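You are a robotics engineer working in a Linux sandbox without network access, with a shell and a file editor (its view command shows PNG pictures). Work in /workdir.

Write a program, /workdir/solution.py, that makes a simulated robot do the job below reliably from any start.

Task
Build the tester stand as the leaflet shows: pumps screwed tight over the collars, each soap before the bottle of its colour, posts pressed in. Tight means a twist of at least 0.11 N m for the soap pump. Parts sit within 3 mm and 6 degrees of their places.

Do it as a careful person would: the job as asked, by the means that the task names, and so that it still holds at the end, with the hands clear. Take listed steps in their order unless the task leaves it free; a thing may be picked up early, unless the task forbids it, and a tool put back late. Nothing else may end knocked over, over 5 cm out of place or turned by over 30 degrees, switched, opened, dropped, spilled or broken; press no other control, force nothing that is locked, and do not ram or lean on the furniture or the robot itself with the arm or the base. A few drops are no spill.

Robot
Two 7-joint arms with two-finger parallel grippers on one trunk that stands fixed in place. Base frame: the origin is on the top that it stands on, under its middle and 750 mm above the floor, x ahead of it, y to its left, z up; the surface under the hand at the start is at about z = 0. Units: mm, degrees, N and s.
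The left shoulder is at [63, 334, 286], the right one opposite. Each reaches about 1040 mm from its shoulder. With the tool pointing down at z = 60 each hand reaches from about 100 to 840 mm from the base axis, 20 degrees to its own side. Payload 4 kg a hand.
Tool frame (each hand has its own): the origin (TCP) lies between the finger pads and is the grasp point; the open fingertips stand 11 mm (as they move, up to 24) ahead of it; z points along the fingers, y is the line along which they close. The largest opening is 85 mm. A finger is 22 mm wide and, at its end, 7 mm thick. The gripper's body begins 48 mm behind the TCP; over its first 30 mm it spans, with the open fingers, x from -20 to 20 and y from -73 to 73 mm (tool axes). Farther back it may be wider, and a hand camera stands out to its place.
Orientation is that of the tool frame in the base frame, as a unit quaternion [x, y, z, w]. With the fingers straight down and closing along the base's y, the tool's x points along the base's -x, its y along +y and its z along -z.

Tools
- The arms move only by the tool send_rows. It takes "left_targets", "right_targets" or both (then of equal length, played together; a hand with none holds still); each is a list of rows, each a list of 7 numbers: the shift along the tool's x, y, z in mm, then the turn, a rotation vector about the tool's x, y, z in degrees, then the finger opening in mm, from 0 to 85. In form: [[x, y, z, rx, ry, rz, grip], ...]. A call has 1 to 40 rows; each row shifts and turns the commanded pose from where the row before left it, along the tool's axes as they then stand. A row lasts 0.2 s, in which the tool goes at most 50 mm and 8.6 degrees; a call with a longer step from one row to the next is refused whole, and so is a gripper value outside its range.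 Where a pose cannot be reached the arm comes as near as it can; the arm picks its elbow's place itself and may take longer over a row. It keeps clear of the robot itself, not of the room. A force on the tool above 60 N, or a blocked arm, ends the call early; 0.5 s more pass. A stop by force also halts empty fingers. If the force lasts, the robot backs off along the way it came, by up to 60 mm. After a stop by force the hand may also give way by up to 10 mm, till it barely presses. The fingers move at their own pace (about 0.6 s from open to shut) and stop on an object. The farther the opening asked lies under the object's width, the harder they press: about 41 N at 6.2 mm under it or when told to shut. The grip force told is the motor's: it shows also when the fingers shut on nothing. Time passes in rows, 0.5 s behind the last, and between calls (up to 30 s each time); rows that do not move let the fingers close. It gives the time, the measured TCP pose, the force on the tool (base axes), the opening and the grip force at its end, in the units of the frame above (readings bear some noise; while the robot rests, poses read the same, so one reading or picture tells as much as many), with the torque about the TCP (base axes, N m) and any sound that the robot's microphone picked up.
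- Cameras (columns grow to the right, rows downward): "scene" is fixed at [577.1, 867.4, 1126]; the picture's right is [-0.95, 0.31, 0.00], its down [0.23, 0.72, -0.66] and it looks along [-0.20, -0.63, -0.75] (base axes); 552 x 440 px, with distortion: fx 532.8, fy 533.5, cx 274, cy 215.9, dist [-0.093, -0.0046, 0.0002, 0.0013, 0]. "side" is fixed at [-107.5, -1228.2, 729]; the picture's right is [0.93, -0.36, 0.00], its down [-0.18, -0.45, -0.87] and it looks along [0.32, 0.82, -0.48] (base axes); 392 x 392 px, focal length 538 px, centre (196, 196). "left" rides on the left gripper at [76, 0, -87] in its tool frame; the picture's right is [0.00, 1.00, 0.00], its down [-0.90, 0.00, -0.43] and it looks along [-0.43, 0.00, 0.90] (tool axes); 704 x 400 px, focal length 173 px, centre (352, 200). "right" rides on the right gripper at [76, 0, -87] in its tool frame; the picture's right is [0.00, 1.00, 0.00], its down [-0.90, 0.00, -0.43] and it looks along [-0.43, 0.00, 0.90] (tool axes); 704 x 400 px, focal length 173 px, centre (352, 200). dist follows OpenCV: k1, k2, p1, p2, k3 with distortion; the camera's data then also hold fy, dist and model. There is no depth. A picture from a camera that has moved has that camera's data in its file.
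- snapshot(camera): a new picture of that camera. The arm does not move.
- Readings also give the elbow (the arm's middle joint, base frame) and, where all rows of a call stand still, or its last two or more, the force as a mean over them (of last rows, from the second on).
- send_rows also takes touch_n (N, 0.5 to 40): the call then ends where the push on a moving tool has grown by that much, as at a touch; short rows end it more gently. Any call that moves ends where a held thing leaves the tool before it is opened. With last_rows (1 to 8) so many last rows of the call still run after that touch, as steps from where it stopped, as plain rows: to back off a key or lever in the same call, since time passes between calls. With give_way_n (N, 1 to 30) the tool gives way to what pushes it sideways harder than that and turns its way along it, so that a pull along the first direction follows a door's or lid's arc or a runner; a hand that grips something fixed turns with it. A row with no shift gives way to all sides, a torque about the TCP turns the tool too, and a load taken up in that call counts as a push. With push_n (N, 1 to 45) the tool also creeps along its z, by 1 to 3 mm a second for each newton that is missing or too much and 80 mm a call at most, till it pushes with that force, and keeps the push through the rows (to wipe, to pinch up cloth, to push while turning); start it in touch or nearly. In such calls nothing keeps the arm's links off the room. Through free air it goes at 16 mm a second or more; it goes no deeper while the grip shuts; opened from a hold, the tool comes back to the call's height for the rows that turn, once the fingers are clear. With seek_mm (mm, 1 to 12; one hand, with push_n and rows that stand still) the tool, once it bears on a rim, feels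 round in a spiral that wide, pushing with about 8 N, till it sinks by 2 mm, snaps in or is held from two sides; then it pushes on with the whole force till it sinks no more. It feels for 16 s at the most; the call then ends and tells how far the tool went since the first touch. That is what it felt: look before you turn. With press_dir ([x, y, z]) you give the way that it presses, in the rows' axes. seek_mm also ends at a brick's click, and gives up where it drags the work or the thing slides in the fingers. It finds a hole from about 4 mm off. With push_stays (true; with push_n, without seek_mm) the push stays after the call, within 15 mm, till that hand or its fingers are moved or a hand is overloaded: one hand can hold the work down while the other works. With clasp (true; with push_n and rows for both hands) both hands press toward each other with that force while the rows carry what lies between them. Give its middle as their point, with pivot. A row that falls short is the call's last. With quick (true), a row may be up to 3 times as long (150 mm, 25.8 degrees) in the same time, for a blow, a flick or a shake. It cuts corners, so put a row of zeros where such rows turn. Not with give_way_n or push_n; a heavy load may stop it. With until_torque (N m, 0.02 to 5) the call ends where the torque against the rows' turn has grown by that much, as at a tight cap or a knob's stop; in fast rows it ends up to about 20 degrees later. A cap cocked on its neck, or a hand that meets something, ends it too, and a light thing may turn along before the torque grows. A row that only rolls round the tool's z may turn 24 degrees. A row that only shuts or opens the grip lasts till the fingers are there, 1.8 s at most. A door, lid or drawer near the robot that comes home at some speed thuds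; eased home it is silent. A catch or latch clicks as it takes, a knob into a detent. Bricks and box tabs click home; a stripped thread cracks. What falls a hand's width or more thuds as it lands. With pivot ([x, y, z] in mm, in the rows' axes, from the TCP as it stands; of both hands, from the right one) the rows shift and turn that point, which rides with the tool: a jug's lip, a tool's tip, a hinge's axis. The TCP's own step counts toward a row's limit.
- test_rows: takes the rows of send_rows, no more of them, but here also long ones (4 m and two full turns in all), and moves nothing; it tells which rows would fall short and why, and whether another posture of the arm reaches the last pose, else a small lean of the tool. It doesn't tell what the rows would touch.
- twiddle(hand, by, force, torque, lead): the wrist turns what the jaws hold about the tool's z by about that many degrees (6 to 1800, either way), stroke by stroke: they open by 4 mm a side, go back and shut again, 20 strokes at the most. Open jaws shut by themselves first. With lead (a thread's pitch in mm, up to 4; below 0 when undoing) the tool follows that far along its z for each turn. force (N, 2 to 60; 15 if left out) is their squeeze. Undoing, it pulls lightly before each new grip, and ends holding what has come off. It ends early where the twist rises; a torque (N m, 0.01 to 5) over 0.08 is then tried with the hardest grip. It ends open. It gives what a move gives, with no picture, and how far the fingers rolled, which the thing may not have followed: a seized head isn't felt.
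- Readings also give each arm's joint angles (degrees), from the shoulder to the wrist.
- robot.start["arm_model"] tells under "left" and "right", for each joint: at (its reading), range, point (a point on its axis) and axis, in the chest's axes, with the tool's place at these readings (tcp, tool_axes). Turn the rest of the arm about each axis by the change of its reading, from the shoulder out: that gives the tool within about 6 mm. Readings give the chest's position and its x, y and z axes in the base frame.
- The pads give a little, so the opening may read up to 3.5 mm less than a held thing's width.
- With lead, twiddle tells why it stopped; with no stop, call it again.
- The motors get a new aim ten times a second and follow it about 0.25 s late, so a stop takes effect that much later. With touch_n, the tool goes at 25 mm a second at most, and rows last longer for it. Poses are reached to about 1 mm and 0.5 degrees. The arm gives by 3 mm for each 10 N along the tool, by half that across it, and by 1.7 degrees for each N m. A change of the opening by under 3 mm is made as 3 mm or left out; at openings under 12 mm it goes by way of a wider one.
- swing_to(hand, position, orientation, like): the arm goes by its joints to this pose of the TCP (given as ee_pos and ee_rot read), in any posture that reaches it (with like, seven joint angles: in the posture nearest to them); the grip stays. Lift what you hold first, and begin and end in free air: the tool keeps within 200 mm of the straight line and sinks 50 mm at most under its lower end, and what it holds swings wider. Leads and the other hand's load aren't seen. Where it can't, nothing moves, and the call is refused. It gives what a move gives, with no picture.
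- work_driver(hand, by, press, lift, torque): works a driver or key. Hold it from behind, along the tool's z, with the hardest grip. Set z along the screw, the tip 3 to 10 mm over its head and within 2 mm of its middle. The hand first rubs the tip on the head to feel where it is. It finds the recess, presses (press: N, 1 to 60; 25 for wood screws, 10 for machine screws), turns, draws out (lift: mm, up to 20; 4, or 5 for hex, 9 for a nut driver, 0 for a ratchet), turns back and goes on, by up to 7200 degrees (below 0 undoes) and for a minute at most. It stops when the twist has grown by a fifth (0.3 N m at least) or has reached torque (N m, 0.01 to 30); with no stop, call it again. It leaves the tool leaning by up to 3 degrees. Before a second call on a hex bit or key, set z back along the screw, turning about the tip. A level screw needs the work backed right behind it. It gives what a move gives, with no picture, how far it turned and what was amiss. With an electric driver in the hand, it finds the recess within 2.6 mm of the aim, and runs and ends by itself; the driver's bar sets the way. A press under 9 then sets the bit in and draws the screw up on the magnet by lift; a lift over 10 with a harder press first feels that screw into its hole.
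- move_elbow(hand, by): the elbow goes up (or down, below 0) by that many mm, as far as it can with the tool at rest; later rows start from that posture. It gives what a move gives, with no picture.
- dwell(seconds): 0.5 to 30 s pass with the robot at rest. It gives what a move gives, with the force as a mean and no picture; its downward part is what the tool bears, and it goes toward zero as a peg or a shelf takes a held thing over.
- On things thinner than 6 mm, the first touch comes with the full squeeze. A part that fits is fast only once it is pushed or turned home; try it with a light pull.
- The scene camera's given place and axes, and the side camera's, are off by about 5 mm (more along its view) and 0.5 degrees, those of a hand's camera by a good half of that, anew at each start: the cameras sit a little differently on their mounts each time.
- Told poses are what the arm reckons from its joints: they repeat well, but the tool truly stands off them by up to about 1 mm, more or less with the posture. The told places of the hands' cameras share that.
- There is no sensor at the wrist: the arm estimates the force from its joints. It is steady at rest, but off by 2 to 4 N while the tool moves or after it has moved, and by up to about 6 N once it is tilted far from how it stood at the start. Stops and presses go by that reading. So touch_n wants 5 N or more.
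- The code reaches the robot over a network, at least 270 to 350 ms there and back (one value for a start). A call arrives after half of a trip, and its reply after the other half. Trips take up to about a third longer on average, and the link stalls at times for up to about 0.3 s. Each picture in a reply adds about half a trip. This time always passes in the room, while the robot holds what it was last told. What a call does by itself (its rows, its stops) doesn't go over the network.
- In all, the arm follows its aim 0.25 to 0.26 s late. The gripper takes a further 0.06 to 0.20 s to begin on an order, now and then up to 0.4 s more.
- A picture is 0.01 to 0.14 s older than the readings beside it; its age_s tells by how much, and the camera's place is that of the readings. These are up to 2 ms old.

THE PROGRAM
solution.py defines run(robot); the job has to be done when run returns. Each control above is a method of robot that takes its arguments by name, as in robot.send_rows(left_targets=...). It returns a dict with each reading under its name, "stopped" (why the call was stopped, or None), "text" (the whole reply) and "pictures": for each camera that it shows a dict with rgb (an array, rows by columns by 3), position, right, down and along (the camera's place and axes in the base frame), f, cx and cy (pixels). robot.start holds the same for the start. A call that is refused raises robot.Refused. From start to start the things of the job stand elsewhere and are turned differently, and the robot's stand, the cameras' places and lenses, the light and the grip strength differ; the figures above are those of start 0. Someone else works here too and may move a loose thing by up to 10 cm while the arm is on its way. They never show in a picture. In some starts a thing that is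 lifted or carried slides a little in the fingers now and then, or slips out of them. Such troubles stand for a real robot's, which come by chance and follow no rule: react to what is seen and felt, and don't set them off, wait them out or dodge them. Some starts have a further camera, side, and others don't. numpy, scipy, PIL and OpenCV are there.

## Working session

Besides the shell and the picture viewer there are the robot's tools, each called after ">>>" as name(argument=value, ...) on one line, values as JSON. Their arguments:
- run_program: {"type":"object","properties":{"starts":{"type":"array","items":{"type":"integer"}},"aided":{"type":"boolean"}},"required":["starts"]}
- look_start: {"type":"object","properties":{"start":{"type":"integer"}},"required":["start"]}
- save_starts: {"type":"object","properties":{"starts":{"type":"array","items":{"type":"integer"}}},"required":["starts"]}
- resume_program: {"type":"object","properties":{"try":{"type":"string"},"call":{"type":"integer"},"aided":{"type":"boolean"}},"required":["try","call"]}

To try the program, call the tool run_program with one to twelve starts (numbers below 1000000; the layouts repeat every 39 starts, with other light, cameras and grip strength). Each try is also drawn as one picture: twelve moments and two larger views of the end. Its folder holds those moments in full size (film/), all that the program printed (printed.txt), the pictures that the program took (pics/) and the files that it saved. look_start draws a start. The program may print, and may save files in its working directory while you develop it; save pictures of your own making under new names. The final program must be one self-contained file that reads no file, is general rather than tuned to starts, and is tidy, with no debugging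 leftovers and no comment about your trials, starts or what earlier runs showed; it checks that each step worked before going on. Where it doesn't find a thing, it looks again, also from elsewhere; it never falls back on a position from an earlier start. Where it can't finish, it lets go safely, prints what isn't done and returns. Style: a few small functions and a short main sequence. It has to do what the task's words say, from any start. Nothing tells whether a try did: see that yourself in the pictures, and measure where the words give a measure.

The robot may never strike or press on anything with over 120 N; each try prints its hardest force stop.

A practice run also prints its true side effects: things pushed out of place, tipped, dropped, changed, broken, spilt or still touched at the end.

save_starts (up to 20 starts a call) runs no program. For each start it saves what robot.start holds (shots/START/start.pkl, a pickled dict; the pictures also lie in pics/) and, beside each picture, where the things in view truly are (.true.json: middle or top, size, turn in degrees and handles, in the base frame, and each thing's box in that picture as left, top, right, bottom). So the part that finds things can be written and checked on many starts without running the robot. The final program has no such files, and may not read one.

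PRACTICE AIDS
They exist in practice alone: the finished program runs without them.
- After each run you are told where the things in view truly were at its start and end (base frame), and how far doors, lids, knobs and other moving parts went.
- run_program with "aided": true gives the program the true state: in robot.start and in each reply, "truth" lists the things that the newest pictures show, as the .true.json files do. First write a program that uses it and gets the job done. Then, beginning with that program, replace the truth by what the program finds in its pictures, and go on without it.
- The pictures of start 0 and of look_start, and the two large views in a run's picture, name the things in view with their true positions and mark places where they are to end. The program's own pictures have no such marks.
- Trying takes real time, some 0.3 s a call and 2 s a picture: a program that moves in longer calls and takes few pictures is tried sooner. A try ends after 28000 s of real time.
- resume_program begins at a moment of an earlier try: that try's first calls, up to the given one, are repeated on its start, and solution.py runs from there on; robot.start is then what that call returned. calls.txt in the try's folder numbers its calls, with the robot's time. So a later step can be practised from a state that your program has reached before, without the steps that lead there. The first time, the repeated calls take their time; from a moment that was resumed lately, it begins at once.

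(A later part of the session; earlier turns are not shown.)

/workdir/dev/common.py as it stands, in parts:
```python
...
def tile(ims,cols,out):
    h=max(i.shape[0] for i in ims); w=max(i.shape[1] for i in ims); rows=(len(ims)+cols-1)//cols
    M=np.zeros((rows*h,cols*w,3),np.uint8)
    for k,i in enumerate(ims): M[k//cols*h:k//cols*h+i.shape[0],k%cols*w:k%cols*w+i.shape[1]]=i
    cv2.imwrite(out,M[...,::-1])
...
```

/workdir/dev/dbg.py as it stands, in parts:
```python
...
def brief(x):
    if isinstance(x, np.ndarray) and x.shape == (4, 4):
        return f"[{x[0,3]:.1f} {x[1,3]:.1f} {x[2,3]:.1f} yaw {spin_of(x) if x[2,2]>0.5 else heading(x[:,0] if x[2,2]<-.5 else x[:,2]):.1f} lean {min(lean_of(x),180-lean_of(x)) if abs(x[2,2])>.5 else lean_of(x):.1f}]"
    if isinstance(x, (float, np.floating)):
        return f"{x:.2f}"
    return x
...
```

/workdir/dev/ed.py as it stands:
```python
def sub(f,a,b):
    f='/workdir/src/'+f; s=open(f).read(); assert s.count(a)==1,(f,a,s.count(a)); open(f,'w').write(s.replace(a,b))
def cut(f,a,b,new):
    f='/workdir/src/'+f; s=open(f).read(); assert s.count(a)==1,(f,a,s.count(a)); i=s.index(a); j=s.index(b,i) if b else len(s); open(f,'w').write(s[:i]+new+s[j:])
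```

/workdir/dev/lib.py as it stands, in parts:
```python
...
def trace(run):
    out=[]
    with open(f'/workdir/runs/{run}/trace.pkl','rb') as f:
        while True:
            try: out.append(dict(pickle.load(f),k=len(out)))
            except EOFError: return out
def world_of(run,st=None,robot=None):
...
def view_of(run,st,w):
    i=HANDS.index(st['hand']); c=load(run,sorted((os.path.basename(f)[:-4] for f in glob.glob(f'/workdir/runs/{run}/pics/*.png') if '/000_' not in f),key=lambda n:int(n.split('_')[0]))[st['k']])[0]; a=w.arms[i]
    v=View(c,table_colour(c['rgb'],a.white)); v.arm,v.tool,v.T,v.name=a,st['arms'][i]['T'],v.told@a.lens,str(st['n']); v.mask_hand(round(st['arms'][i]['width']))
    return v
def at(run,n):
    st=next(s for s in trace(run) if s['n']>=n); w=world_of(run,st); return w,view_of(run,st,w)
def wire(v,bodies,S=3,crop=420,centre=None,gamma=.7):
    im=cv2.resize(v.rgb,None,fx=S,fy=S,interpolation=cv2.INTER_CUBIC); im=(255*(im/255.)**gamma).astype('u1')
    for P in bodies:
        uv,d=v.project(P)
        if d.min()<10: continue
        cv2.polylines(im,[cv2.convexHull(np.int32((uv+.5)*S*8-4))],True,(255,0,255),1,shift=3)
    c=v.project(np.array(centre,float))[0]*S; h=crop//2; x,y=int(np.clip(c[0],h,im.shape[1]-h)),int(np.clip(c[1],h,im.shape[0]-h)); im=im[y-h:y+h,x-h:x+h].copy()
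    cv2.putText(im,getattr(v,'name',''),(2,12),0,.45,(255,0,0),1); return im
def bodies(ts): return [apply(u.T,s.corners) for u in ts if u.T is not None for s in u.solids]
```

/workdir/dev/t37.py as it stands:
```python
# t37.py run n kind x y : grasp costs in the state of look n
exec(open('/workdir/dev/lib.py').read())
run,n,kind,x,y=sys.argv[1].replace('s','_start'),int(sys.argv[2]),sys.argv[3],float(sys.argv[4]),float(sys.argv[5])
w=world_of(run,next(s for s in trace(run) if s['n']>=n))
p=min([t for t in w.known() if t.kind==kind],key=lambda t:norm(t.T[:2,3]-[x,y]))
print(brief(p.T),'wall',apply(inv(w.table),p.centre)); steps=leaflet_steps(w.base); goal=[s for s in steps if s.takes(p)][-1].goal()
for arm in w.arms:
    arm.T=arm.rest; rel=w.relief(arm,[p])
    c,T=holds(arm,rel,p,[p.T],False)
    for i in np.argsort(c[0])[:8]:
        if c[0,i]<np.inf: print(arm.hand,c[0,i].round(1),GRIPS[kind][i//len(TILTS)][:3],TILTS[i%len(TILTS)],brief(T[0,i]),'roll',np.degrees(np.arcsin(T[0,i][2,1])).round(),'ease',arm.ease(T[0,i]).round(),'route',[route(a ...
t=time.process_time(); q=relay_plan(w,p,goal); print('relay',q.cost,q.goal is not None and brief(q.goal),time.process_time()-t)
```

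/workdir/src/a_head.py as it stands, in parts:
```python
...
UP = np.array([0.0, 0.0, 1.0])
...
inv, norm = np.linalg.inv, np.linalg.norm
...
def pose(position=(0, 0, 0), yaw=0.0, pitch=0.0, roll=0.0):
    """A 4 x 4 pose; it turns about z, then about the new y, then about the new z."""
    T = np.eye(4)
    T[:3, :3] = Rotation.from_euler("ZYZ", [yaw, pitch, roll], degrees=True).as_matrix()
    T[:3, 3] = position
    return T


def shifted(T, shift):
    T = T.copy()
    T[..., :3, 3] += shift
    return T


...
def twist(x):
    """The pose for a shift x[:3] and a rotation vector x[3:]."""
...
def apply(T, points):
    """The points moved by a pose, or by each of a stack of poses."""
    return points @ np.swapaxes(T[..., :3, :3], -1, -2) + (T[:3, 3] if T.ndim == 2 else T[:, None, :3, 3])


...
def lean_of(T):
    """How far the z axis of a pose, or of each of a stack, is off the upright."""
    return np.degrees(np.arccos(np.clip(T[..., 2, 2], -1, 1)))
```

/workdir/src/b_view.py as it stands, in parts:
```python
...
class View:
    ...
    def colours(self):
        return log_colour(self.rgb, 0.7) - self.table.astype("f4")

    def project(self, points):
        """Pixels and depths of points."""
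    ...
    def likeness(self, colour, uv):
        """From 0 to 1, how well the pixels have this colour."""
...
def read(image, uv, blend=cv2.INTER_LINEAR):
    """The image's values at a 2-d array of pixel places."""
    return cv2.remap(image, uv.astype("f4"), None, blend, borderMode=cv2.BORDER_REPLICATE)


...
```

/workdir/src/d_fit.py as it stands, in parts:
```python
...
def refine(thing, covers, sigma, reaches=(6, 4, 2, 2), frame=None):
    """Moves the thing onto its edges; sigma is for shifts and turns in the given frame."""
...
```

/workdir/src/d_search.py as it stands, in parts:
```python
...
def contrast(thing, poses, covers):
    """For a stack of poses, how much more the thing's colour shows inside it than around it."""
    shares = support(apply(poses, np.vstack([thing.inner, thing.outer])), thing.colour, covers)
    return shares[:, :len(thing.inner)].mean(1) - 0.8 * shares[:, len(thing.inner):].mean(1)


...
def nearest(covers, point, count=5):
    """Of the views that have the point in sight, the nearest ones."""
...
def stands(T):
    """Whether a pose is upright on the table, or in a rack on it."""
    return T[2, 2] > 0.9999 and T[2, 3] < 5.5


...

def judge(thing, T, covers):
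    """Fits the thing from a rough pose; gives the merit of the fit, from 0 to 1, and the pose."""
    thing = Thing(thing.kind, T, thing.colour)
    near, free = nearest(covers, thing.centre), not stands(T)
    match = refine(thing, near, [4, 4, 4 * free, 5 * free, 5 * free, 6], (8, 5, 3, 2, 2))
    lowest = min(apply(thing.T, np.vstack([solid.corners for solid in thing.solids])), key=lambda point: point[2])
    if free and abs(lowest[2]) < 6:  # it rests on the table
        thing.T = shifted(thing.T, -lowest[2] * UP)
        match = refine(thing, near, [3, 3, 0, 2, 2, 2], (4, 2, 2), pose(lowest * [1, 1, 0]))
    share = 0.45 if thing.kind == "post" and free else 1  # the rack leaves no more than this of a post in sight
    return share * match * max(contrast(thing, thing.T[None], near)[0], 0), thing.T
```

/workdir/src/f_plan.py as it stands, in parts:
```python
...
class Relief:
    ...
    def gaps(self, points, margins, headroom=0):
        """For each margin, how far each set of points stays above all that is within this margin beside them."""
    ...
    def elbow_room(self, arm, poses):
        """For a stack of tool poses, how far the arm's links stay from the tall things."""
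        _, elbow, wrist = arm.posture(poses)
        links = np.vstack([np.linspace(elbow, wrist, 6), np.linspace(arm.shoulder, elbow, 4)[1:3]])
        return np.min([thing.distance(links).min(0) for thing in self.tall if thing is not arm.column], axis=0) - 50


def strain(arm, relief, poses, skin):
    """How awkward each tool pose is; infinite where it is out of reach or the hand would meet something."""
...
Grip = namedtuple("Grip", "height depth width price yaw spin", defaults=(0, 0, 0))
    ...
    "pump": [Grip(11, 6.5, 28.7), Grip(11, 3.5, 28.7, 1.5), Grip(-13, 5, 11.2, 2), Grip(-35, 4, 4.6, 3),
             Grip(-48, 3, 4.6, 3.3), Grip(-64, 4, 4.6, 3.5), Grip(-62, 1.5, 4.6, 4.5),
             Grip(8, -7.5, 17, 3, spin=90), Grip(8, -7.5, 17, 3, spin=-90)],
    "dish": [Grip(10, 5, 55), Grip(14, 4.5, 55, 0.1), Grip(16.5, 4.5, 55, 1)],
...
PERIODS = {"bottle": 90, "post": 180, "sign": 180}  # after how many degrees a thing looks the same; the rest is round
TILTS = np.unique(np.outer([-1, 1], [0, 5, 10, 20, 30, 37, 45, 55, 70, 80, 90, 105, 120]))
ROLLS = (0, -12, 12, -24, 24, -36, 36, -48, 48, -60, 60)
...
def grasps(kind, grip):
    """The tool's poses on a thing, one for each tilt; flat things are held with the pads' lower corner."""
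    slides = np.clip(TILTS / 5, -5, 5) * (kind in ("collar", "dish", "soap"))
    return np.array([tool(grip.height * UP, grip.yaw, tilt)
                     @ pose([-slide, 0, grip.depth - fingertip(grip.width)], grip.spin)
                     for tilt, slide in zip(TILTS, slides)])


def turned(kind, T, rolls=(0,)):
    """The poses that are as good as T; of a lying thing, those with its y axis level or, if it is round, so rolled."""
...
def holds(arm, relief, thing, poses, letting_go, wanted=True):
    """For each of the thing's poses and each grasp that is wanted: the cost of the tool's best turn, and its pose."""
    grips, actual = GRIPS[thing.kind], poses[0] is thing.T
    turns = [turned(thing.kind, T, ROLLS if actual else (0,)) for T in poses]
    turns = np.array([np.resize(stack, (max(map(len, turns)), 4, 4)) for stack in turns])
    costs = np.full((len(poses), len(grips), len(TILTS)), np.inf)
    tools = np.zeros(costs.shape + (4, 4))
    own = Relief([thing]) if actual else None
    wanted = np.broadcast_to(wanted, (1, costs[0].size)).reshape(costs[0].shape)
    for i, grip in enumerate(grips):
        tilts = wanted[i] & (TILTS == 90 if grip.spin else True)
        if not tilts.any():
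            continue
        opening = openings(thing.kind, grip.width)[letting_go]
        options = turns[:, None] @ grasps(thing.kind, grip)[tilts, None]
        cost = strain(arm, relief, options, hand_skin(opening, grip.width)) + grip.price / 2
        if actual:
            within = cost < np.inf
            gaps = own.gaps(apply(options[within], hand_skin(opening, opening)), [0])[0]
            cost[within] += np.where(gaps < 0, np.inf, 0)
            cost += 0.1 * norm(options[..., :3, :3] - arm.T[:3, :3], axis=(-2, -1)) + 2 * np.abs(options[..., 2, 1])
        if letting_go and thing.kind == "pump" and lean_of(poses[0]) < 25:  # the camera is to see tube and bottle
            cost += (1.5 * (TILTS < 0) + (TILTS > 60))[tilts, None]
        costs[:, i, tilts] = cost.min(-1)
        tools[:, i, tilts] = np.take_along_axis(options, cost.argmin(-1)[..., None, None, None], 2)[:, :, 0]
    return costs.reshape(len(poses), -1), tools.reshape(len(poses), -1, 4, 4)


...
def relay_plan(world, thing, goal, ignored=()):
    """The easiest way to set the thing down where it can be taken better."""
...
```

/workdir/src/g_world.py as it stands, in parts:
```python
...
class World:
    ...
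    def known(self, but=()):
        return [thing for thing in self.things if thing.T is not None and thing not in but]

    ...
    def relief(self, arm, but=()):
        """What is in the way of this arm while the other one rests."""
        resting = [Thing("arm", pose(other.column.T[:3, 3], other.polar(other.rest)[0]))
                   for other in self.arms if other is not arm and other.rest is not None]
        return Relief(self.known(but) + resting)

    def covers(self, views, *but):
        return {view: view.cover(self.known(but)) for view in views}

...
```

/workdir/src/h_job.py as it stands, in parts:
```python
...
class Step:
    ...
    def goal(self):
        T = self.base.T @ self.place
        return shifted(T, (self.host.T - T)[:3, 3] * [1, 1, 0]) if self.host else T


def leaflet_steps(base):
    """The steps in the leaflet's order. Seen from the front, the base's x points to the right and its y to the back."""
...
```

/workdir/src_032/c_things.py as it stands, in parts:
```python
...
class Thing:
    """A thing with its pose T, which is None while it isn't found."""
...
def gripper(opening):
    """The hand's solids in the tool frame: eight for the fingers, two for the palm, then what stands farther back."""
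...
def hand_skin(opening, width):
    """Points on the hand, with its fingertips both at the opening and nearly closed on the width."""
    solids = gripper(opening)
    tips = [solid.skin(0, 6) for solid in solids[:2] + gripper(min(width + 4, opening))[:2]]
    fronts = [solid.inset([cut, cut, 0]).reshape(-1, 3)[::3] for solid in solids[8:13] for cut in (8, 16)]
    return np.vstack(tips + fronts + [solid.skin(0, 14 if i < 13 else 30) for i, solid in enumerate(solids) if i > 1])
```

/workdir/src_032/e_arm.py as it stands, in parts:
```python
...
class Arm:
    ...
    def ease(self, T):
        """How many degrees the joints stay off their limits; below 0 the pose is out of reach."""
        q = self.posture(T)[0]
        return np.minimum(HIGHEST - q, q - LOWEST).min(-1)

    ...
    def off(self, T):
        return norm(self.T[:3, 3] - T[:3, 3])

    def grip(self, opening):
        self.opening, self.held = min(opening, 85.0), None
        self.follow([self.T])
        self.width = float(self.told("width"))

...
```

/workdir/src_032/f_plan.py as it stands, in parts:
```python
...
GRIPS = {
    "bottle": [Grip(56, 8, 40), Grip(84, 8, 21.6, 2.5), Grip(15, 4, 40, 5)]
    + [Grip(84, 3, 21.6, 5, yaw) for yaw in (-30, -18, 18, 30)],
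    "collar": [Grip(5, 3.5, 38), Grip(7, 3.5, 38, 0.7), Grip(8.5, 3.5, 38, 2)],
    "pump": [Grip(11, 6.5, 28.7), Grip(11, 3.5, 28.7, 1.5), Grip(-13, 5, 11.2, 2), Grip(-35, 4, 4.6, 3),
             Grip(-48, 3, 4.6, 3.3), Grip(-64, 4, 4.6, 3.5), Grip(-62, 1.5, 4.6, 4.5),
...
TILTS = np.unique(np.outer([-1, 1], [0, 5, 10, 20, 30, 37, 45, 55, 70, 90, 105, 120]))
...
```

```bash
cd /workdir; cat > /tmp/v4.py <<'EOF'
exec(open('/workdir/dev/lib.py').read())
run='035_start4'; ims=[]
for n in (293,297,299,303,307,309):
    w,v=at(run,n); p=[t for t in w.known() if t.kind=='pump' and not t.placed][0]
    ims.append(wire(v,bodies([p]+[t for t in w.known() if t.kind in('rack','post','leaflet')]),S=3.2,crop=440,centre=p.centre))
tile(ims,3,'/workdir/view/a.png')
print(brief(p.T)); R=[t for t in w.known() if t.kind=='rack'][0]; Lf=[t for t in w.known() if t.kind=='leaflet'][0]
for z in (-71,-50,0,17,40): print(z,apply(p.T,z*UP),'rack',apply(inv(R.T)@p.T,z*UP),'leaf',apply(inv(Lf.T)@p.T,z*UP),'base',apply(inv(w.base.T)@p.T,z*UP),'tab',apply(inv(w.table)@p.T,z*UP))
print([ (t.kind,apply(inv(R.T),t.T[:3,3])) for t in w.known() if t.kind=='post'])
EOF
python3 /tmp/v4.py; python3 dev/t37.py 035s4 28 pump 588 162;  python3 dev/t37.py 035s4 307 pump 588 162
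```

```text
[588.8 161.8 16.6 yaw -168.9 lean 78.4]
-71 [657.1 175.2   2.4] rack [-24.  -85.8   2.4] leaf [-55.9 288.6   2.4] base [-283.9  174.7    2.4] tab [-157.8  861.3    2.4]
-50 [636.9 171.2   6.6] rack [-41.1 -74.3   6.6] leaf [-67.4 271.5   6.6] base [-267.2  162.6    6.6] tab [-169.3  844.2    6.6]
0 [588.8 161.8  16.6] rack [-81.7 -47.   16.6] leaf [-94.8 230.9  16.6] base [-227.4  134.    16.6] tab [-196.6  803.6   16.6]
17 [572.5 158.6  20. ] rack [-95.6 -37.7  20. ] leaf [-104.1  217.    20. ] base [-213.9  124.3   20. ] tab [-205.9  789.8   20. ]
40 [550.3 154.3  24.6] rack [-114.3  -25.2   24.6] leaf [-116.7  198.4   24.6] base [-195.6  111.1   24.6] tab [-218.5  771.1   24.6]
[('post', array([-58. ,  -0.2,   4. ])), ('post', array([-103.8,   -0.6,    4. ]))]
[588.8 161.8 16.6 yaw -168.9 lean 78.4] wall [-191.9  818.5   12.6]
left 5.7 (-35, 4, 4.6) 105 [631.3 170.1 27.7 yaw 11.1 lean 26.6] roll -0.0 ease 6.0 route [True, True] back True
left 6.2 (-35, 4, 4.6) -105 [631.3 170.1 27.7 yaw -168.9 lean 26.6] roll 0.0 ease 6.0 route [True, True] back True
relay 12.019016981887269 [470.7 344.2 14.4 yaw -90.0 lean 90.0] 3.1700713940000003Traceback (most recent call last):
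  File "/workdir/dev/t37.py", line 5, in <module>
    p=min([t for t in w.known() if t.kind==kind],key=lambda t:norm(t.T[:2,3]-[x,y]))
ValueError: min() iterable argument is empty
```

View /workdir/view/a.png

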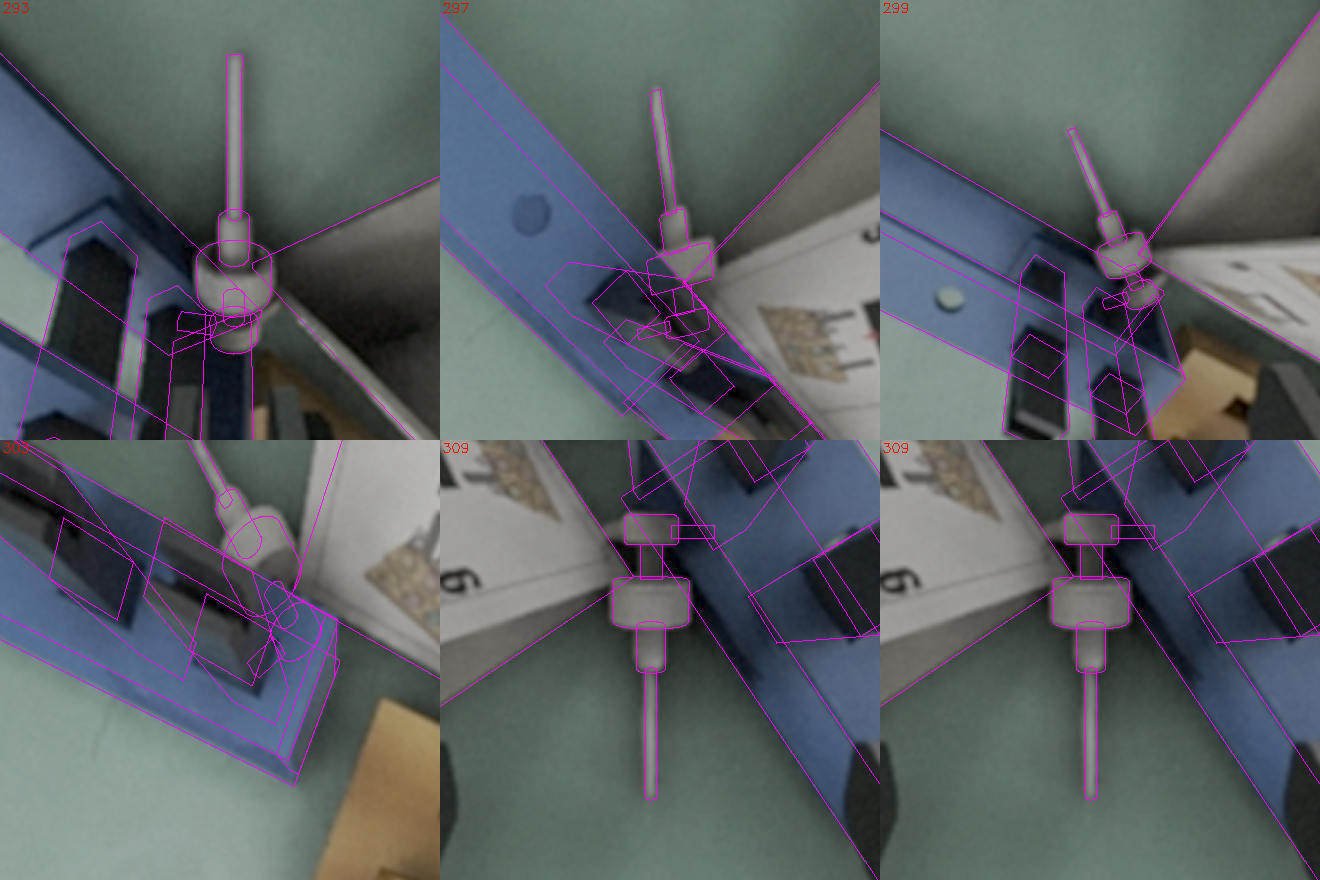

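```bash
cd /workdir; cat > /tmp/g4.py <<'EOF'
exec(open('/workdir/dev/lib.py').read())
run='035_start4'; w=world_of(run,next(s for s in trace(run) if s['n']>=int(sys.argv[1])))
p=[t for t in w.known() if t.kind=='pump' and not t.placed][0]
print(brief(p.T),[a.shoulder for a in w.arms])
for arm in w.arms:
    rel=w.relief(arm,[p])
    for g in GRIPS['pump'][3:7]:
        turns=turned('pump',p.T,(0,-12,12)); opts=turns[:,None]@grasps('pump',g)[None]; sk=hand_skin(g.width+10,g.width)
        for j,tilt in enumerate(TILTS):
            if abs(tilt)<70: continue
            out=[]
            for T in opts[:,j]:
                if 180-lean_of(T)>92: continue
                P=apply(T,sk); gaps=rel.gaps(P[:,None],[1.5],130)[0]; k=gaps.argmin()
                out.append(f"[lean {180-lean_of(T):.0f} e{min(arm.ease(T),arm.ease(shifted(T,70*UP))):.0f} g{gaps[k]:.1f}@{sk[k,2]:.0f} r{rel.elbow_room(arm,T[None])[0]:.0f}]")
            if arm.hand=='left' and tilt>0 or g.height==-48 and tilt in(90,-90): print(arm.hand,g[:2],tilt,*out)
EOF
python3 /tmp/g4.py 307
```

```text
[588.8 161.8 16.6 yaw -168.9 lean 78.4] [array([ 60. , 330. , 285.8]), array([  60. , -330. ,  285.8])]
left (-35, 4) 70 [lean 8 e33 g-64.1@-54 r101] [lean 14 e45 g-87.6@-64 r57] [lean 14 e23 g-84.7@-43 r130]
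left (-35, 4) 80 [lean 2 e49 g-39.0@-64 r87] [lean 12 e40 g-89.6@-64 r35] [lean 12 e41 g-43.1@-22 r133]
left (-35, 4) 90 [lean 12 e34 g-10.8@-43 r55] [lean 17 e23 g-89.1@-64 r15] [lean 17 e42 g-41.2@-22 r103]
left (-35, 4) 105 [lean 27 e1 g1.0@24 r45] [lean 29 e-18 g-912.9@-321 r-9] [lean 29 e14 g-32.5@-32 r101]
left (-35, 4) 120 [lean 42 e-18 g-935.0@-350 r5] [lean 43 e-22 g-1010.7@-264 r-43] [lean 43 e-18 g-22.5@-54 r55]
left (-48, 3) -90 [lean 12 e10 g-1.8@-54 r65] [lean 17 e17 g-8.6@-128 r25] [lean 17 e-0 g-33.8@-32 r102]
left (-48, 3) 70 [lean 8 e34 g-43.0@-64 r104] [lean 14 e46 g-87.1@-64 r57] [lean 14 e25 g-54.4@-76 r131]
left (-48, 3) 80 [lean 2 e49 g-14.3@-43 r80] [lean 12 e38 g-86.8@-64 r28] [lean 12 e42 g-36.0@-32 r126]
left (-48, 3) 90 [lean 12 e32 g-1.8@-54 r65] [lean 17 e20 g-1.1@24 r25] [lean 17 e40 g-33.8@-32 r102]
left (-48, 3) 105 [lean 27 e-18 g-0.7@24 r38] [lean 29 e-18 g-939.6@-293 r-16] [lean 29 e10 g-25.9@-43 r94]
left (-48, 3) 120 [lean 42 e-18 g-936.8@-350 r-2] [lean 43 e-22 g-1033.4@-236 r-51] [lean 43 e-18 g-5.4@24 r48]
left (-64, 4) 70 [lean 8 e35 g-22.3@-43 r96] [lean 14 e47 g-95.2@-64 r47] [lean 14 e26 g-43.2@-32 r140]
left (-64, 4) 80 [lean 2 e45 g-7.8@-54 r70] [lean 12 e35 g-3.5@24 r18] [lean 12 e44 g-30.8@-43 r116]
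left (-64, 4) 90 [lean 12 e27 g-2.4@24 r75] [lean 17 e14 g-5.3@24 r19] [lean 17 e37 g-29.0@-43 r115]
left (-64, 4) 105 [lean 27 e-18 g-4.8@24 r29] [lean 29 e-18 g-943.7@-293 r-25] [lean 29 e-1 g-13.3@-64 r85]
left (-64, 4) 120 [lean 42 e-18 g-962.2@-321 r-10] [lean 43 e-22 g-1120.7@-170 r-59] [lean 43 e-18 g-9.3@24 r39]
left (-62, 1.5) 70 [lean 8 e36 g-19.4@-43 r99] [lean 14 e47 g-90.3@-64 r49] [lean 14 e26 g-40.4@-32 r143]
left (-62, 1.5) 80 [lean 2 e45 g-4.9@-54 r72] [lean 12 e36 g-0.6@24 r20] [lean 12 e44 g-28.3@-43 r119]
left (-62, 1.5) 90 [lean 12 e28 g0.4@24 r76] [lean 17 e14 g-2.5@24 r19] [lean 17 e38 g-26.2@-43 r114]
left (-62, 1.5) 105 [lean 27 e-18 g-2.2@24 r30] [lean 29 e-18 g-941.1@-293 r-25] [lean 29 e-1 g-10.7@-64 r86]
left (-62, 1.5) 120 [lean 42 e-18 g-959.9@-321 r-10] [lean 43 e-22 g-1118.5@-170 r-59] [lean 43 e-18 g-7.1@24 r40]
right (-48, 3) -90 [lean 12 e-18 g-1.8@-54 r54] [lean 17 e-18 g-8.6@-128 r6] [lean 17 e-18 g-33.8@-32 r97]
right (-48, 3) 90 [lean 12 e-18 g-1.8@-54 r54] [lean 17 e-18 g-1.1@24 r6] [lean 17 e-18 g-33.8@-32 r97]
```

```bash
cd /workdir; cat > /tmp/e6.py <<'EOF'
exec(open('/workdir/dev/ed.py').read())
sub('f_plan.py','''             Grip(-48, 3, 4.6, 3.3), Grip(-64, 4, 4.6, 3.5), Grip(-62, 1.5, 4.6, 4.5),
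''','''             Grip(-48, 4, 4.6, 3.3), Grip(-58, 4, 4.6, 3.5), Grip(-66, 4, 4.6, 4),
''')
sub('f_plan.py','''        cost = strain(arm, relief, options, hand_skin(opening, grip.width)) + grip.price / 2
''','''        if grip.width < 6:  # for a thin tube the fingertips go as far down as the table lets them
            tips = np.vstack([solid.corners for solid in gripper(opening)[:2]])
            lowest = options[..., 2, 3] + (options[..., 2, :3] @ tips.T).min(-1)
            options = shifted(options, np.clip(1 - lowest, 0, 6)[..., None] * UP)
        cost = strain(arm, relief, options, hand_skin(opening, grip.width)) + grip.price / 2
''')
sub('f_plan.py','80, 90, 105','80, 90, 97, 105')
cut('d_search.py','    lowest = min(apply','    share = 0.45','''    lowest = min(apply(thing.T, thing.solids[0].corners), key=lambda point: point[2])
    if free and abs(lowest[2]) < 6:  # it rests on the table
        thing.T = shifted(thing.T, -lowest[2] * UP)
        match = refine(thing, near, [3, 3, 0, 2, 2, 2], (4, 2, 2), pose(lowest * [1, 1, 0]))
''')
EOF
python3 /tmp/e6.py; cat > /tmp/h4.py <<'EOF'
exec(open('/workdir/dev/lib.py').read())
run='035_start4'; tr=trace(run)
for ns in ((293,),(297,299,301,303,305),(309,),(326,)):
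    sts=[s for s in tr if s['n'] in ns]; w=world_of(run,sts[-1]); views=[view_of(run,s,w) for s in sts]
    p=[t for t in w.known() if t.kind=='pump' and not t.placed][0]; b=p.T
    m,p.T=judge(p,p.T,w.covers(views,p)); print(ns,brief(b),'->',round(m,2),brief(p.T),apply(p.T,-71.5*UP))
    arm=w.arms[0]; c,T=holds(arm,w.relief(arm,[p]),p,[p.T],False)
    print('   ',[(c[0,i].round(1).item(),GRIPS['pump'][i//len(TILTS)][0],TILTS[i%len(TILTS)].item()) for i in np.argsort(c[0])[:10] if c[0,i]<np.inf])
    q=relay_plan(w,p,leaflet_steps(w.base)[8].goal()); print('    relay',q.cost,q.arm and brief(q.pick))
EOF
python3 /tmp/h4.py
```

```text
(293,) [588.2 162.2 17.0 yaw -169.2 lean 78.1] -> 0.42 [586.4 161.6 14.1 yaw -169.1 lean 80.0] [655.6 174.9   1.7]
    [(2.5, -66, 97), (2.6, -58, 97), (2.6, -66, 90), (2.8, -58, 90), (3.5, -66, -97), (3.8, -58, -97), (3.8, -66, -90), (4.5, -48, 97), (4.8, -48, 90), (4.9, -66, 80)]
    relay 9.033560864904224 [648.3 173.6 27.4 yaw 10.9 lean 17.0]
(297, 299, 301, 303, 305) [586.7 161.8 14.6 yaw -169.4 lean 80.0] -> 0.42 [588.9 161.7 14.1 yaw -168.8 lean 81.5] [658.3 175.4   3.6]
    [(2.4, -66, 97), (2.5, -58, 97), (2.6, -66, 90), (2.9, -58, 90), (3.4, -48, 90), (3.4, -66, -97), (3.7, -58, -97), (3.7, -48, 97), (3.7, -66, -90), (4.1, -48, 105)]
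    relay 9.00146646877199 [650.5 173.9 27.3 yaw 11.2 lean 15.5]
(309,) [588.8 161.8 16.6 yaw -168.9 lean 78.4] -> 0.37 [587.8 161.3 13.7 yaw -168.9 lean 75.2] [655.6 174.6  -4.5]
    []
    relay inf None
(326,) [588.8 161.8 16.3 yaw -169.1 lean 78.7] -> 0.36 [587.8 161.3 13.8 yaw -168.9 lean 76.3] [656.  174.7  -3.2]
    [(3.1, -48, 97), (3.4, -48, -97), (7.0, -35, 97)]
    relay 9.473965889326358 [640.6 171.7 27.3 yaw 11.1 lean 20.7]
```

```bash
cd /workdir; cat > /tmp/e7.py <<'EOF'
exec(open('/workdir/dev/ed.py').read())
cut('d_search.py','def judge(',None,'''def bed(thing, covers):
    """Fits a thing that is seen nearly on the table so that it rests on it, with no part sunk in."""
    def lowest(solids):
        return min(apply(thing.T, np.vstack([solid.corners for solid in solids])), key=lambda point: point[2])

    touch = lowest(thing.solids[:1])
    if abs(touch[2]) < 6:
        thing.T, pivot = shifted(thing.T, -touch[2] * UP), pose(touch * [1, 1, 0])
        refine(thing, covers, [3, 3, 0, 2, 2, 2], (4, 2, 2), pivot)
        sunk = lowest(thing.solids) - pivot[:3, 3]
        if sunk[2] < 0 and norm(sunk) > 40:
            turn = np.cross(UP, sunk) * np.degrees(sunk[2] / norm(sunk) ** 2)
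            thing.T = pivot @ twist([0, 0, 0, *turn]) @ inv(pivot) @ thing.T


def judge(thing, T, covers):
    """Fits the thing from a rough pose; gives the merit of the fit, from 0 to 1, and the pose."""
    thing = Thing(thing.kind, T, thing.colour)
    near, free = nearest(covers, thing.centre), not stands(T)
    match = refine(thing, near, [4, 4, 4 * free, 5 * free, 5 * free, 6], (8, 5, 3, 2, 2))
    share = 0.45 if thing.kind == "post" and free else 1  # the rack leaves no more than this of a post in sight
    merit = share * match * max(contrast(thing, thing.T[None], near)[0], 0)
    if free:
        bed(thing, near)
    return merit, thing.T
''')
EOF
python3 /tmp/e7.py; python3 /tmp/h4.py
```

```text
(293,) [588.2 162.2 17.0 yaw -169.2 lean 78.1] -> 0.43 [586.3 161.6 14.1 yaw -169.1 lean 80.5] [655.5 174.9   2.3]
    [(2.4, -66, 97), (2.5, -58, 97), (2.6, -66, 90), (2.8, -58, 90), (3.5, -66, -97), (3.7, -58, -97), (3.8, -66, -90), (4.3, -48, 97), (4.4, -48, 105), (4.9, -48, 90)]
    relay 8.98148695803601 [648.1 173.5 27.4 yaw 10.9 lean 16.5]
(297, 299, 301, 303, 305) [586.7 161.8 14.6 yaw -169.4 lean 80.0] -> 0.46 [588.9 161.7 14.1 yaw -168.8 lean 81.5] [658.3 175.4   3.6]
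    [(2.4, -66, 97), (2.5, -58, 97), (2.6, -66, 90), (2.9, -58, 90), (3.4, -48, 90), (3.4, -66, -97), (3.7, -58, -97), (3.7, -48, 97), (3.7, -66, -90), (4.1, -48, 105)]
    relay 9.00146646877199 [650.5 173.9 27.3 yaw 11.2 lean 15.5]
(309,) [588.8 161.8 16.6 yaw -168.9 lean 78.4] -> 0.38 [586.5 161.0 14.0 yaw -168.9 lean 80.5] [655.7 174.6   2.2]
    [(2.7, -66, 97), (2.8, -58, 97), (2.8, -66, 90), (3.0, -58, 90), (3.2, -66, -97), (3.5, -58, -97), (3.5, -66, -90), (4.1, -48, 97), (4.6, -48, -105), (4.6, -48, 105)]
    relay 9.239593269769856 [648.3 173.2 27.4 yaw 11.1 lean 16.5]
(326,) [588.8 161.8 16.3 yaw -169.1 lean 78.7] -> 0.37 [586.8 161.1 14.0 yaw -168.9 lean 80.5] [656.  174.7   2.2]
    [(2.7, -66, 97), (2.8, -58, 97), (2.8, -66, 90), (3.0, -58, 90), (3.2, -66, -97), (3.5, -58, -97), (3.5, -66, -90), (4.1, -48, 97), (4.7, -48, -105), (4.7, -48, 105)]
    relay 9.244949476611925 [648.6 173.2 27.4 yaw 11.1 lean 16.5]
```

```bash
cd /workdir; python3 dev/s2.py $(ls runs | grep -E '^035_start(4|7|8|13|14|16|20|22)$'); awk '/STEP pink soap/,/STEP teal soap/' runs/035_start8/log.txt | cut -c1-210
```

```text
start14 teal r true [-1.7  2. ] track [-0.8  1.7] host [0. 0.] drift [-0.6 -0.3] pick [0.5 0.5] short 0.0 lean 0
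start8 pink r true [4. 1.] track [-1.1  0.4] host [0.1 0.1] drift [-0.4  0.2] pick [-5.  -0.4] short -4.25 lean 4
24
[ 0.24  0.03  0.02 -0.   -0.    0.01  0.02 -0.05 -0.15  0.03  0.04  6.93]
[1.07 0.65 0.72 0.66 0.04 0.08 0.39 0.39 1.2  0.53 1.01 8.99]
[ 0.76  4.45  1.3  -0.9   0.08] 0.3874712983500342
[ 0.58  1.38  0.85 -0.17  0.07] 0.44729976806083294
#577 t2325 c229 STEP pink soap at [-34, -62] [211.3 -66.2 0.0 yaw -58.3 lean 0.0]  [0.5] inf None
  578 t2333 r send_  [212.1 -64.3 166.8 yaw 31.5 lean 5.2] w85.2 F[-0.7 -0.8  0.4] q3 -9 q7 -27 
  579 r look
#579 t2333 c231 find pink soap 0.69  [212.4 -66.4 0.0 yaw 63.9 lean 0.0] moved 1.11 4
#579 t2333 c232 plan pink soap [208.0 -69.6 0.0 yaw 64.2 lean 0.0] ERR [-4.  -2.6  0. ] tilt 0 0.60 right [208.5 -69.2 36.4 yaw 34.2 lean 5.0] [348.2 -27.6 53.4 yaw 135.3 lean 5.0] 39
  580 t2337 r send_  [208.9 -69.7 121.7 yaw 34.2 lean 5.4] w85.2 F[-2.3 -2.5  2. ] q3 -9 q7 -26 
  581 r look
#581 t2337 c232 find pink soap 0.67  [212.4 -66.3 0.0 yaw 64.1 lean 0.0] moved 5.45 2
#581 t2337 c234 plan pink soap [207.6 -69.5 0.0 yaw 64.5 lean 0.0] ERR [-4.4 -2.5  0. ] tilt 0 0.60 right [208.0 -69.1 36.4 yaw 34.5 lean 5.0] [348.2 -27.6 53.4 yaw 135.3 lean 5.0] 39
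  582 t2341 r send_  [208.9 -69.7 121.5 yaw 34.2 lean 5.3] w49.2 F[-2.3 -2.5  1.8] q3 -9 q7 -26 
  583 t2345 r send_ {'touch_n': 8} [207.5 -69.2 36.2 yaw 34.7 lean 4.8] w49.2 F[-2.  -1.7  0.3] q3 -7 q7 -28 
  584 t2347 r send_  [207.6 -69.1 36.7 yaw 34.7 lean 4.8] w38.8 F[-2.  -1.6  0.5] q3 -7 q7 -28 
  585 t2351 r send_ {'touch_n': 9} [208.2 -69.0 81.1 yaw 34.6 lean 4.8] w38.8 F[-0.8 -1.6 -1.5] q3 -8 q7 -27 
  586 t2356 r send_  [347.8 -27.6 96.9 yaw 135.0 lean 4.7] w38.8 F[-1.6 -0.9 -1.1] q3 -30 q7 58 
  587 r look
#587 t2356 c234 hold pink soap 0.38 ERR [ 3.8 -3.8 -4.2] tilt 1 [-0.  -0.  -4.4] [-0.  0.] 0
#587 t2356 c234 track 0.89 [0.6 0.5] ERR [ 0.8 -0.3 -0. ] tilt 0 0.14
#587 t2356 c234 host 0.55 [0. 0.] 
  588 t2359 r send_ {'touch_n': 8} [349.2 -28.5 79.0 yaw 135.6 lean 5.2] w38.8 F[ 0.  -2.6  0.6] q3 -29 q7 56 
  589 r look
#589 t2359 c234 hold pink soap 0.45 ERR [ 3.6 -3.8 -4.9] tilt 0 [ 0.  -0.   0.2] [-0. -0.] 0
#589 t2359 c234 track 0.90 [0.2 0.2] ERR [ 1.  -0.5 -0. ] tilt 0 0.09
#589 t2359 c234 host 0.59 [0.  0.1] 
  590 t2363 r send_ {'touch_n': 6} [348.9 -29.1 53.8 yaw 135.2 lean 4.4] w38.8 F[-1.2 -1.7  2.4] q3 -27 q7 54 
  591 t2365 r send_ {'push_n': 10} [349.4 -28.9 53.7 yaw 135.1 lean 4.3] w38.8 F[-2.5 -3.1  8.7] q3 -27 q7 55 
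#591 t2365 c234 short -4.25 -4.35  [ 0.4 -0.1]
  592 t2367 r send_  [349.3 -28.9 53.7 yaw 135.1 lean 4.3] w46.5 F[-1.1 -1.7  1.9] q3 -27 q7 54 
  593 t2369 r send_  [348.6 -29.7 111.0 yaw 135.1 lean 4.3] w46.5 F[-0.2 -1.9 -1.6] q3 -32 q7 60 
  594 r look
#594 t2369 c235 track 0.92 [-0.4 -0.6] ERR [ 0.4 -0.1 -0. ] tilt 0 -0.15
#594 t2369 c235 host 0.93 [-0.2  0.1] 
#594 t2369 c235 sits pink soap 0.79 ERR [ 2.  -2.7 -0.6] tilt 0 0.20 0.91 0.22 [-0.7 -0.6 -0.6]
#594 t2369 c236 STEP teal soap at [38, -62] [392.3 -275.5 0.0 yaw -89.9 lean 0.0]  [0.4] inf None
```

```bash
cd /workdir; cat > /tmp/v8.py <<'EOF'
exec(open('/workdir/dev/lib.py').read())
run='035_start8'; ims=[]; m2=[]
for n in (579,581,587,594):
    w,v=at(run,n+(0 if n!=579 else 0)); p=[t for t in w.known() if repr(t)=='pink soap'][0]
    if n==579: p.T=pose([207.6,-69.5,0])
    ims.append(wire(v,bodies([p]),S=5,crop=330,centre=p.centre))
    uv=np.dstack(np.mgrid[0:400,0:704][::-1]); v.rgb=np.uint8(np.dstack([v.likeness('pink',uv)*255]*3)); m2.append(wire(v,bodies([p]),S=5,crop=330,centre=p.centre))
tile(ims+m2,4,'/workdir/view/a.png')
EOF
python3 /tmp/v8.py
```

```text
(no output)
```

View /workdir/view/a.png

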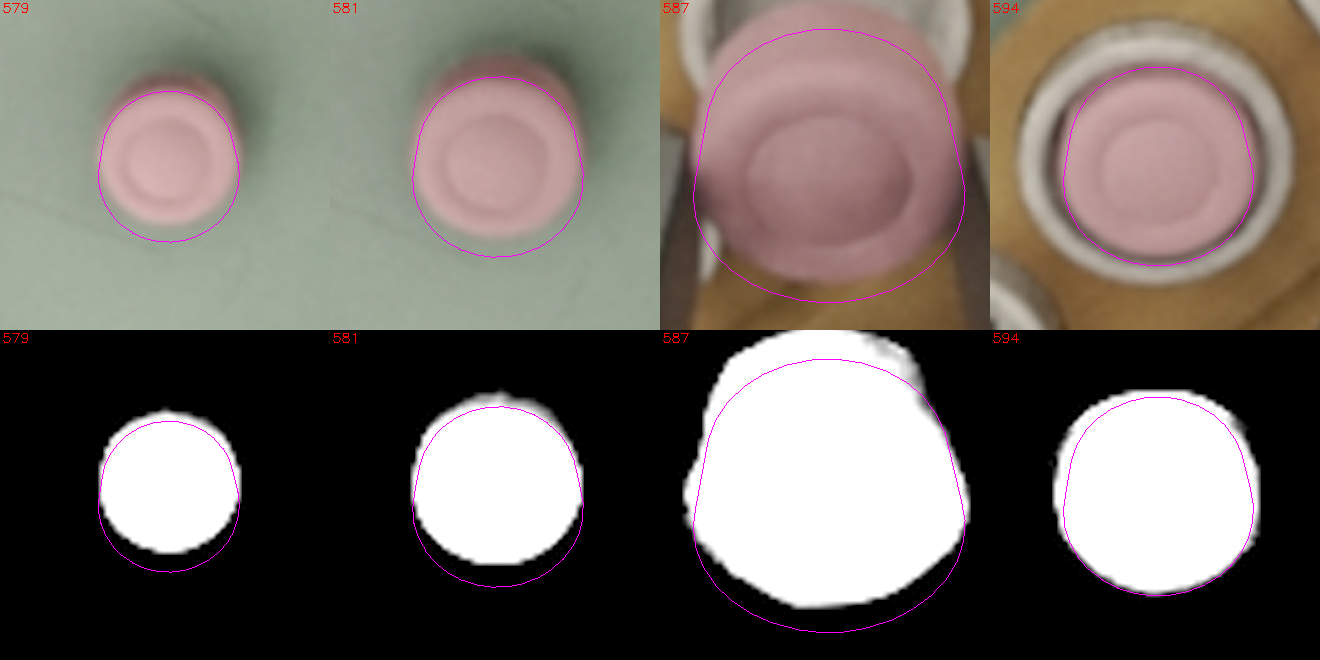

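```bash
cd /workdir; cat > /tmp/d8.py <<'EOF'
exec(open('/workdir/dev/lib.py').read())
run='035_start8'
w,v=at(run,581); p=[t for t in w.known() if repr(t)=='pink soap'][0]
cov=w.covers([v],p)
_fe=find_edges
def find_edges(t,v,c,reach):
    r=_fe(t,v,c,reach); pts,nrm,found,wt=r; off=((found-v.project(apply(t.T,pts))[0])*nrm).sum(1)
    print(reach,t.T[:2,3],len(wt),' '.join(f"{o:.0f}/{9*x:.0f}" for o,x in zip(off[::2],wt[::2]))); return r
for T in (pose([212.4,-66.3,0],64),pose([207.6,-69.5,0],64)):
    print(brief(judge(p,T,cov)[1]))
EOF
python3 /tmp/d8.py
```

```text
8 [212.4 -66.3] 56 -1/9 -1/9 -0/9 -0/9 -0/9 0/9 0/9 -0/9 0/9 0/9 0/9 -0/9 -0/9 -0/9 -1/9 -1/9 -2/9 -4/9 -4/9 -5/9 -5/9 -5/7 -5/9 -5/9 -4/9 -3/9 -2/9 -1/9
5 [210.5 -67.8] 56 -1/9 -1/9 -1/9 -2/9 -2/9 -2/9 -2/9 -2/9 -2/9 -2/9 -1/9 -1/9 -1/9 -0/9 -0/9 -0/9 -1/9 -2/8 -2/8 -3/7 -3/9 -3/7 -3/9 -3/9 -3/9 -2/9 -0/9 -0/9
3 [212.2 -66.4] 56 -1/9 -1/9 -0/9 -1/9 -0/9 -0/9 -0/9 -0/9 -0/9 -0/9 -0/9 -0/9 -0/9 -0/9 -1/9 -1/9 -2/9 -0/9 0/9 0/7 0/7 -0/7 0/2 0/7 0/6 0/9 -2/9 -1/9
2 [212.4 -66.3] 56 -1/9 -1/9 -0/9 -0/9 -0/9 0/9 0/9 -0/9 -0/9 0/9 0/9 -0/9 -0/9 -0/9 -1/9 -1/9 -4/0 -0/9 -0/8 0/6 -0/7 -0/6 -0/1 0/6 0/8 0/9 -4/0 -1/9
2 [212.4 -66.3] 56 -1/9 -1/9 -0/9 -0/9 -0/9 0/9 0/9 -0/9 0/9 0/9 0/9 -0/9 -0/9 -0/9 -1/9 -1/9 -4/0 -0/9 -0/8 0/6 -0/6 -0/6 -0/1 0/6 0/8 0/9 -4/0 -1/9
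[212.4 -66.3 0.0 yaw 64.0 lean 0.0]
8 [207.6 -69.5] 56 -1/9 -2/9 -3/9 -3/9 -4/9 -4/9 -4/9 -4/9 -4/9 -4/9 -3/9 -3/9 -2/9 -1/9 0/9 0/9 0/9 0/9 -0/9 -0/7 -0/8 -1/9 -0/8 -0/9 -0/9 1/9 1/9 0/9
5 [209.  -68.7] 56 -1/9 -1/9 -2/9 -3/9 -3/9 -3/9 -3/9 -3/9 -3/9 -3/9 -2/9 -2/9 -1/9 -1/9 0/9 0/9 -0/9 -1/9 -1/9 -1/9 -2/9 -2/9 -2/9 -2/9 -1/9 -1/9 0/9 0/9
3 [207.8 -69.5] 56 -1/9 -2/9 -3/9 2/0 1/0 -5/0 2/0 2/0 2/1 2/1 -3/9 -2/9 -2/9 -1/9 0/9 0/9 0/9 -0/9 -0/9 -0/7 -1/8 -1/9 -1/9 -1/9 -0/9 1/9 1/9 -0/9
2 [207.2 -69.5] 56 -1/9 -2/9 -4/0 2/0 1/0 -4/0 2/0 2/0 2/1 2/1 -4/0 1/0 -2/9 -1/9 0/9 0/9 0/9 0/9 0/9 -0/9 -0/9 -0/9 -0/9 -0/9 0/9 1/9 1/9 0/9
2 [207.2 -69.4] 56 -1/9 -2/9 -4/0 2/0 1/0 -4/0 2/0 2/0 2/1 2/1 -4/0 1/0 -2/9 -1/9 0/9 0/9 0/9 0/9 0/9 -0/9 -0/9 -0/9 -0/9 -0/9 0/9 1/9 1/9 0/9
[207.2 -69.4 0.0 yaw 63.8 lean 0.0]
```

```bash
cd /workdir; cat > /tmp/d9.py <<'EOF'
exec(open('/workdir/dev/lib.py').read())
w,v=at('035_start8',581); c=v.project(np.array([212.4,-66.3,11]))[0].astype(int); C=v.colours()
for y in range(c[1]-24,c[1]-8):
    a,b,l=C[y,c[0]]+[.14,.05,0]; print(y-c[1],v.rgb[y,c[0]],'hue %.0f sat %.2f light %.2f'%(np.degrees(np.arctan2(b,a))%360,np.hypot(a,b),l))
EOF
python3 /tmp/d9.py; cat > dev/pe.py <<'EOF'
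# pick errors of the last plan before each grasp
import re,sys,numpy as np,collections
E=collections.defaultdict(list)
for run in sys.argv[1:]:
    last=None
    for l in open(f'/workdir/runs/{run}/log.txt'):
        m=re.match(r'#(\d+) .* plan ((?:\w+ )?\w+) \[[^]]*\] ERR \[([^]]*)\]',l)
        if m: last=(m.group(2),np.array(m.group(3).split(),float),run[4:]+':'+m.group(1))
        if ' hold ' in l and last: E[last[0]].append((round(np.linalg.norm(last[1][:2]),1),last[2])); last=None
for k,a in E.items(): a.sort(reverse=True); print(k,len(a),np.median([x[0] for x in a]),[(float(x),y) for x,y in a[:5]])
EOF
python3 dev/pe.py $(ls runs | grep -E '^03[125]')
```

```text
-24 [80 92 74] hue 33 sat 0.20 light -0.34
-23 [75 86 70] hue 32 sat 0.20 light -0.40
-22 [68 78 64] hue 32 sat 0.20 light -0.47
-21 [65 75 61] hue 33 sat 0.19 light -0.52
-20 [67 73 60] hue 42 sat 0.14 light -0.55
-19 [72 70 58] hue 89 sat 0.08 light -0.60
-18 [77 64 55] hue 160 sat 0.15 light -0.67
-17 [84 60 54] hue 177 sat 0.27 light -0.72
-16 [90 60 55] hue 182 sat 0.34 light -0.74
-15 [91 59 55] hue 185 sat 0.36 light -0.71
-14 [104  69  66] hue 188 sat 0.34 light -0.56
-13 [129  92  89] hue 192 sat 0.30 light -0.34
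-12 [149 108 106] hue 195 sat 0.28 light -0.18
-11 [159 118 118] hue 198 sat 0.26 light -0.09
-10 [164 123 122] hue 200 sat 0.26 light -0.05
-9 [168 126 126] hue 201 sat 0.26 light -0.03
yellow bottle 33 0.9 [(2.8, 'start37:32'), (1.8, 'start25:32'), (1.5, 'start16:46'), (1.4, 'start36:79'), (1.4, 'start35:32')]
pink bottle 32 0.8 [(2.1, 'start25:49'), (1.9, 'start30:49'), (1.7, 'start37:50'), (1.4, 'start1:50'), (1.3, 'start33:50')]
teal bottle 32 0.6499999999999999 [(1.8, 'start2:67'), (1.6, 'start13:82'), (1.5, 'start35:66'), (1.5, 'start11:67'), (1.4, 'start12:66')]
collar 102 0.9 [(2.8, 'start21:117'), (2.7, 'start35:101'), (2.2, 'start37:141'), (2.2, 'start25:100'), (2.2, 'start1:123')]
pump 55 4.2 [(5.9, 'start25:283'), (5.3, 'start10:191'), (5.2, 'start2:226'), (5.1, 'start26:300'), (5.0, 'start20:260')]
dish 97 0.8 [(3.0, 'start37:776'), (2.2, 'start13:395'), (2.1, 'start16:478'), (2.0, 'start7:478'), (1.9, 'start24:438')]
yellow soap 34 0.75 [(2.1, 'start37:874'), (1.9, 'start35:430'), (1.6, 'start37:843'), (1.6, 'start16:495'), (1.5, 'start24:478')]
pink soap 33 0.8 [(5.1, 'start8:581'), (2.3, 'start37:891'), (2.3, 'start35:447'), (2.2, 'start2:439'), (1.6, 'start19:445')]
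teal soap 33 0.7 [(2.4, 'start37:908'), (2.1, 'start5:457'), (1.8, 'start35:464'), (1.6, 'start4:497'), (1.5, 'start2:456')]
holder 34 0.7 [(2.4, 'start37:925'), (1.6, 'start24:531'), (1.5, 'start13:504'), (1.4, 'start35:482'), (1.4, 'start14:459')]
```

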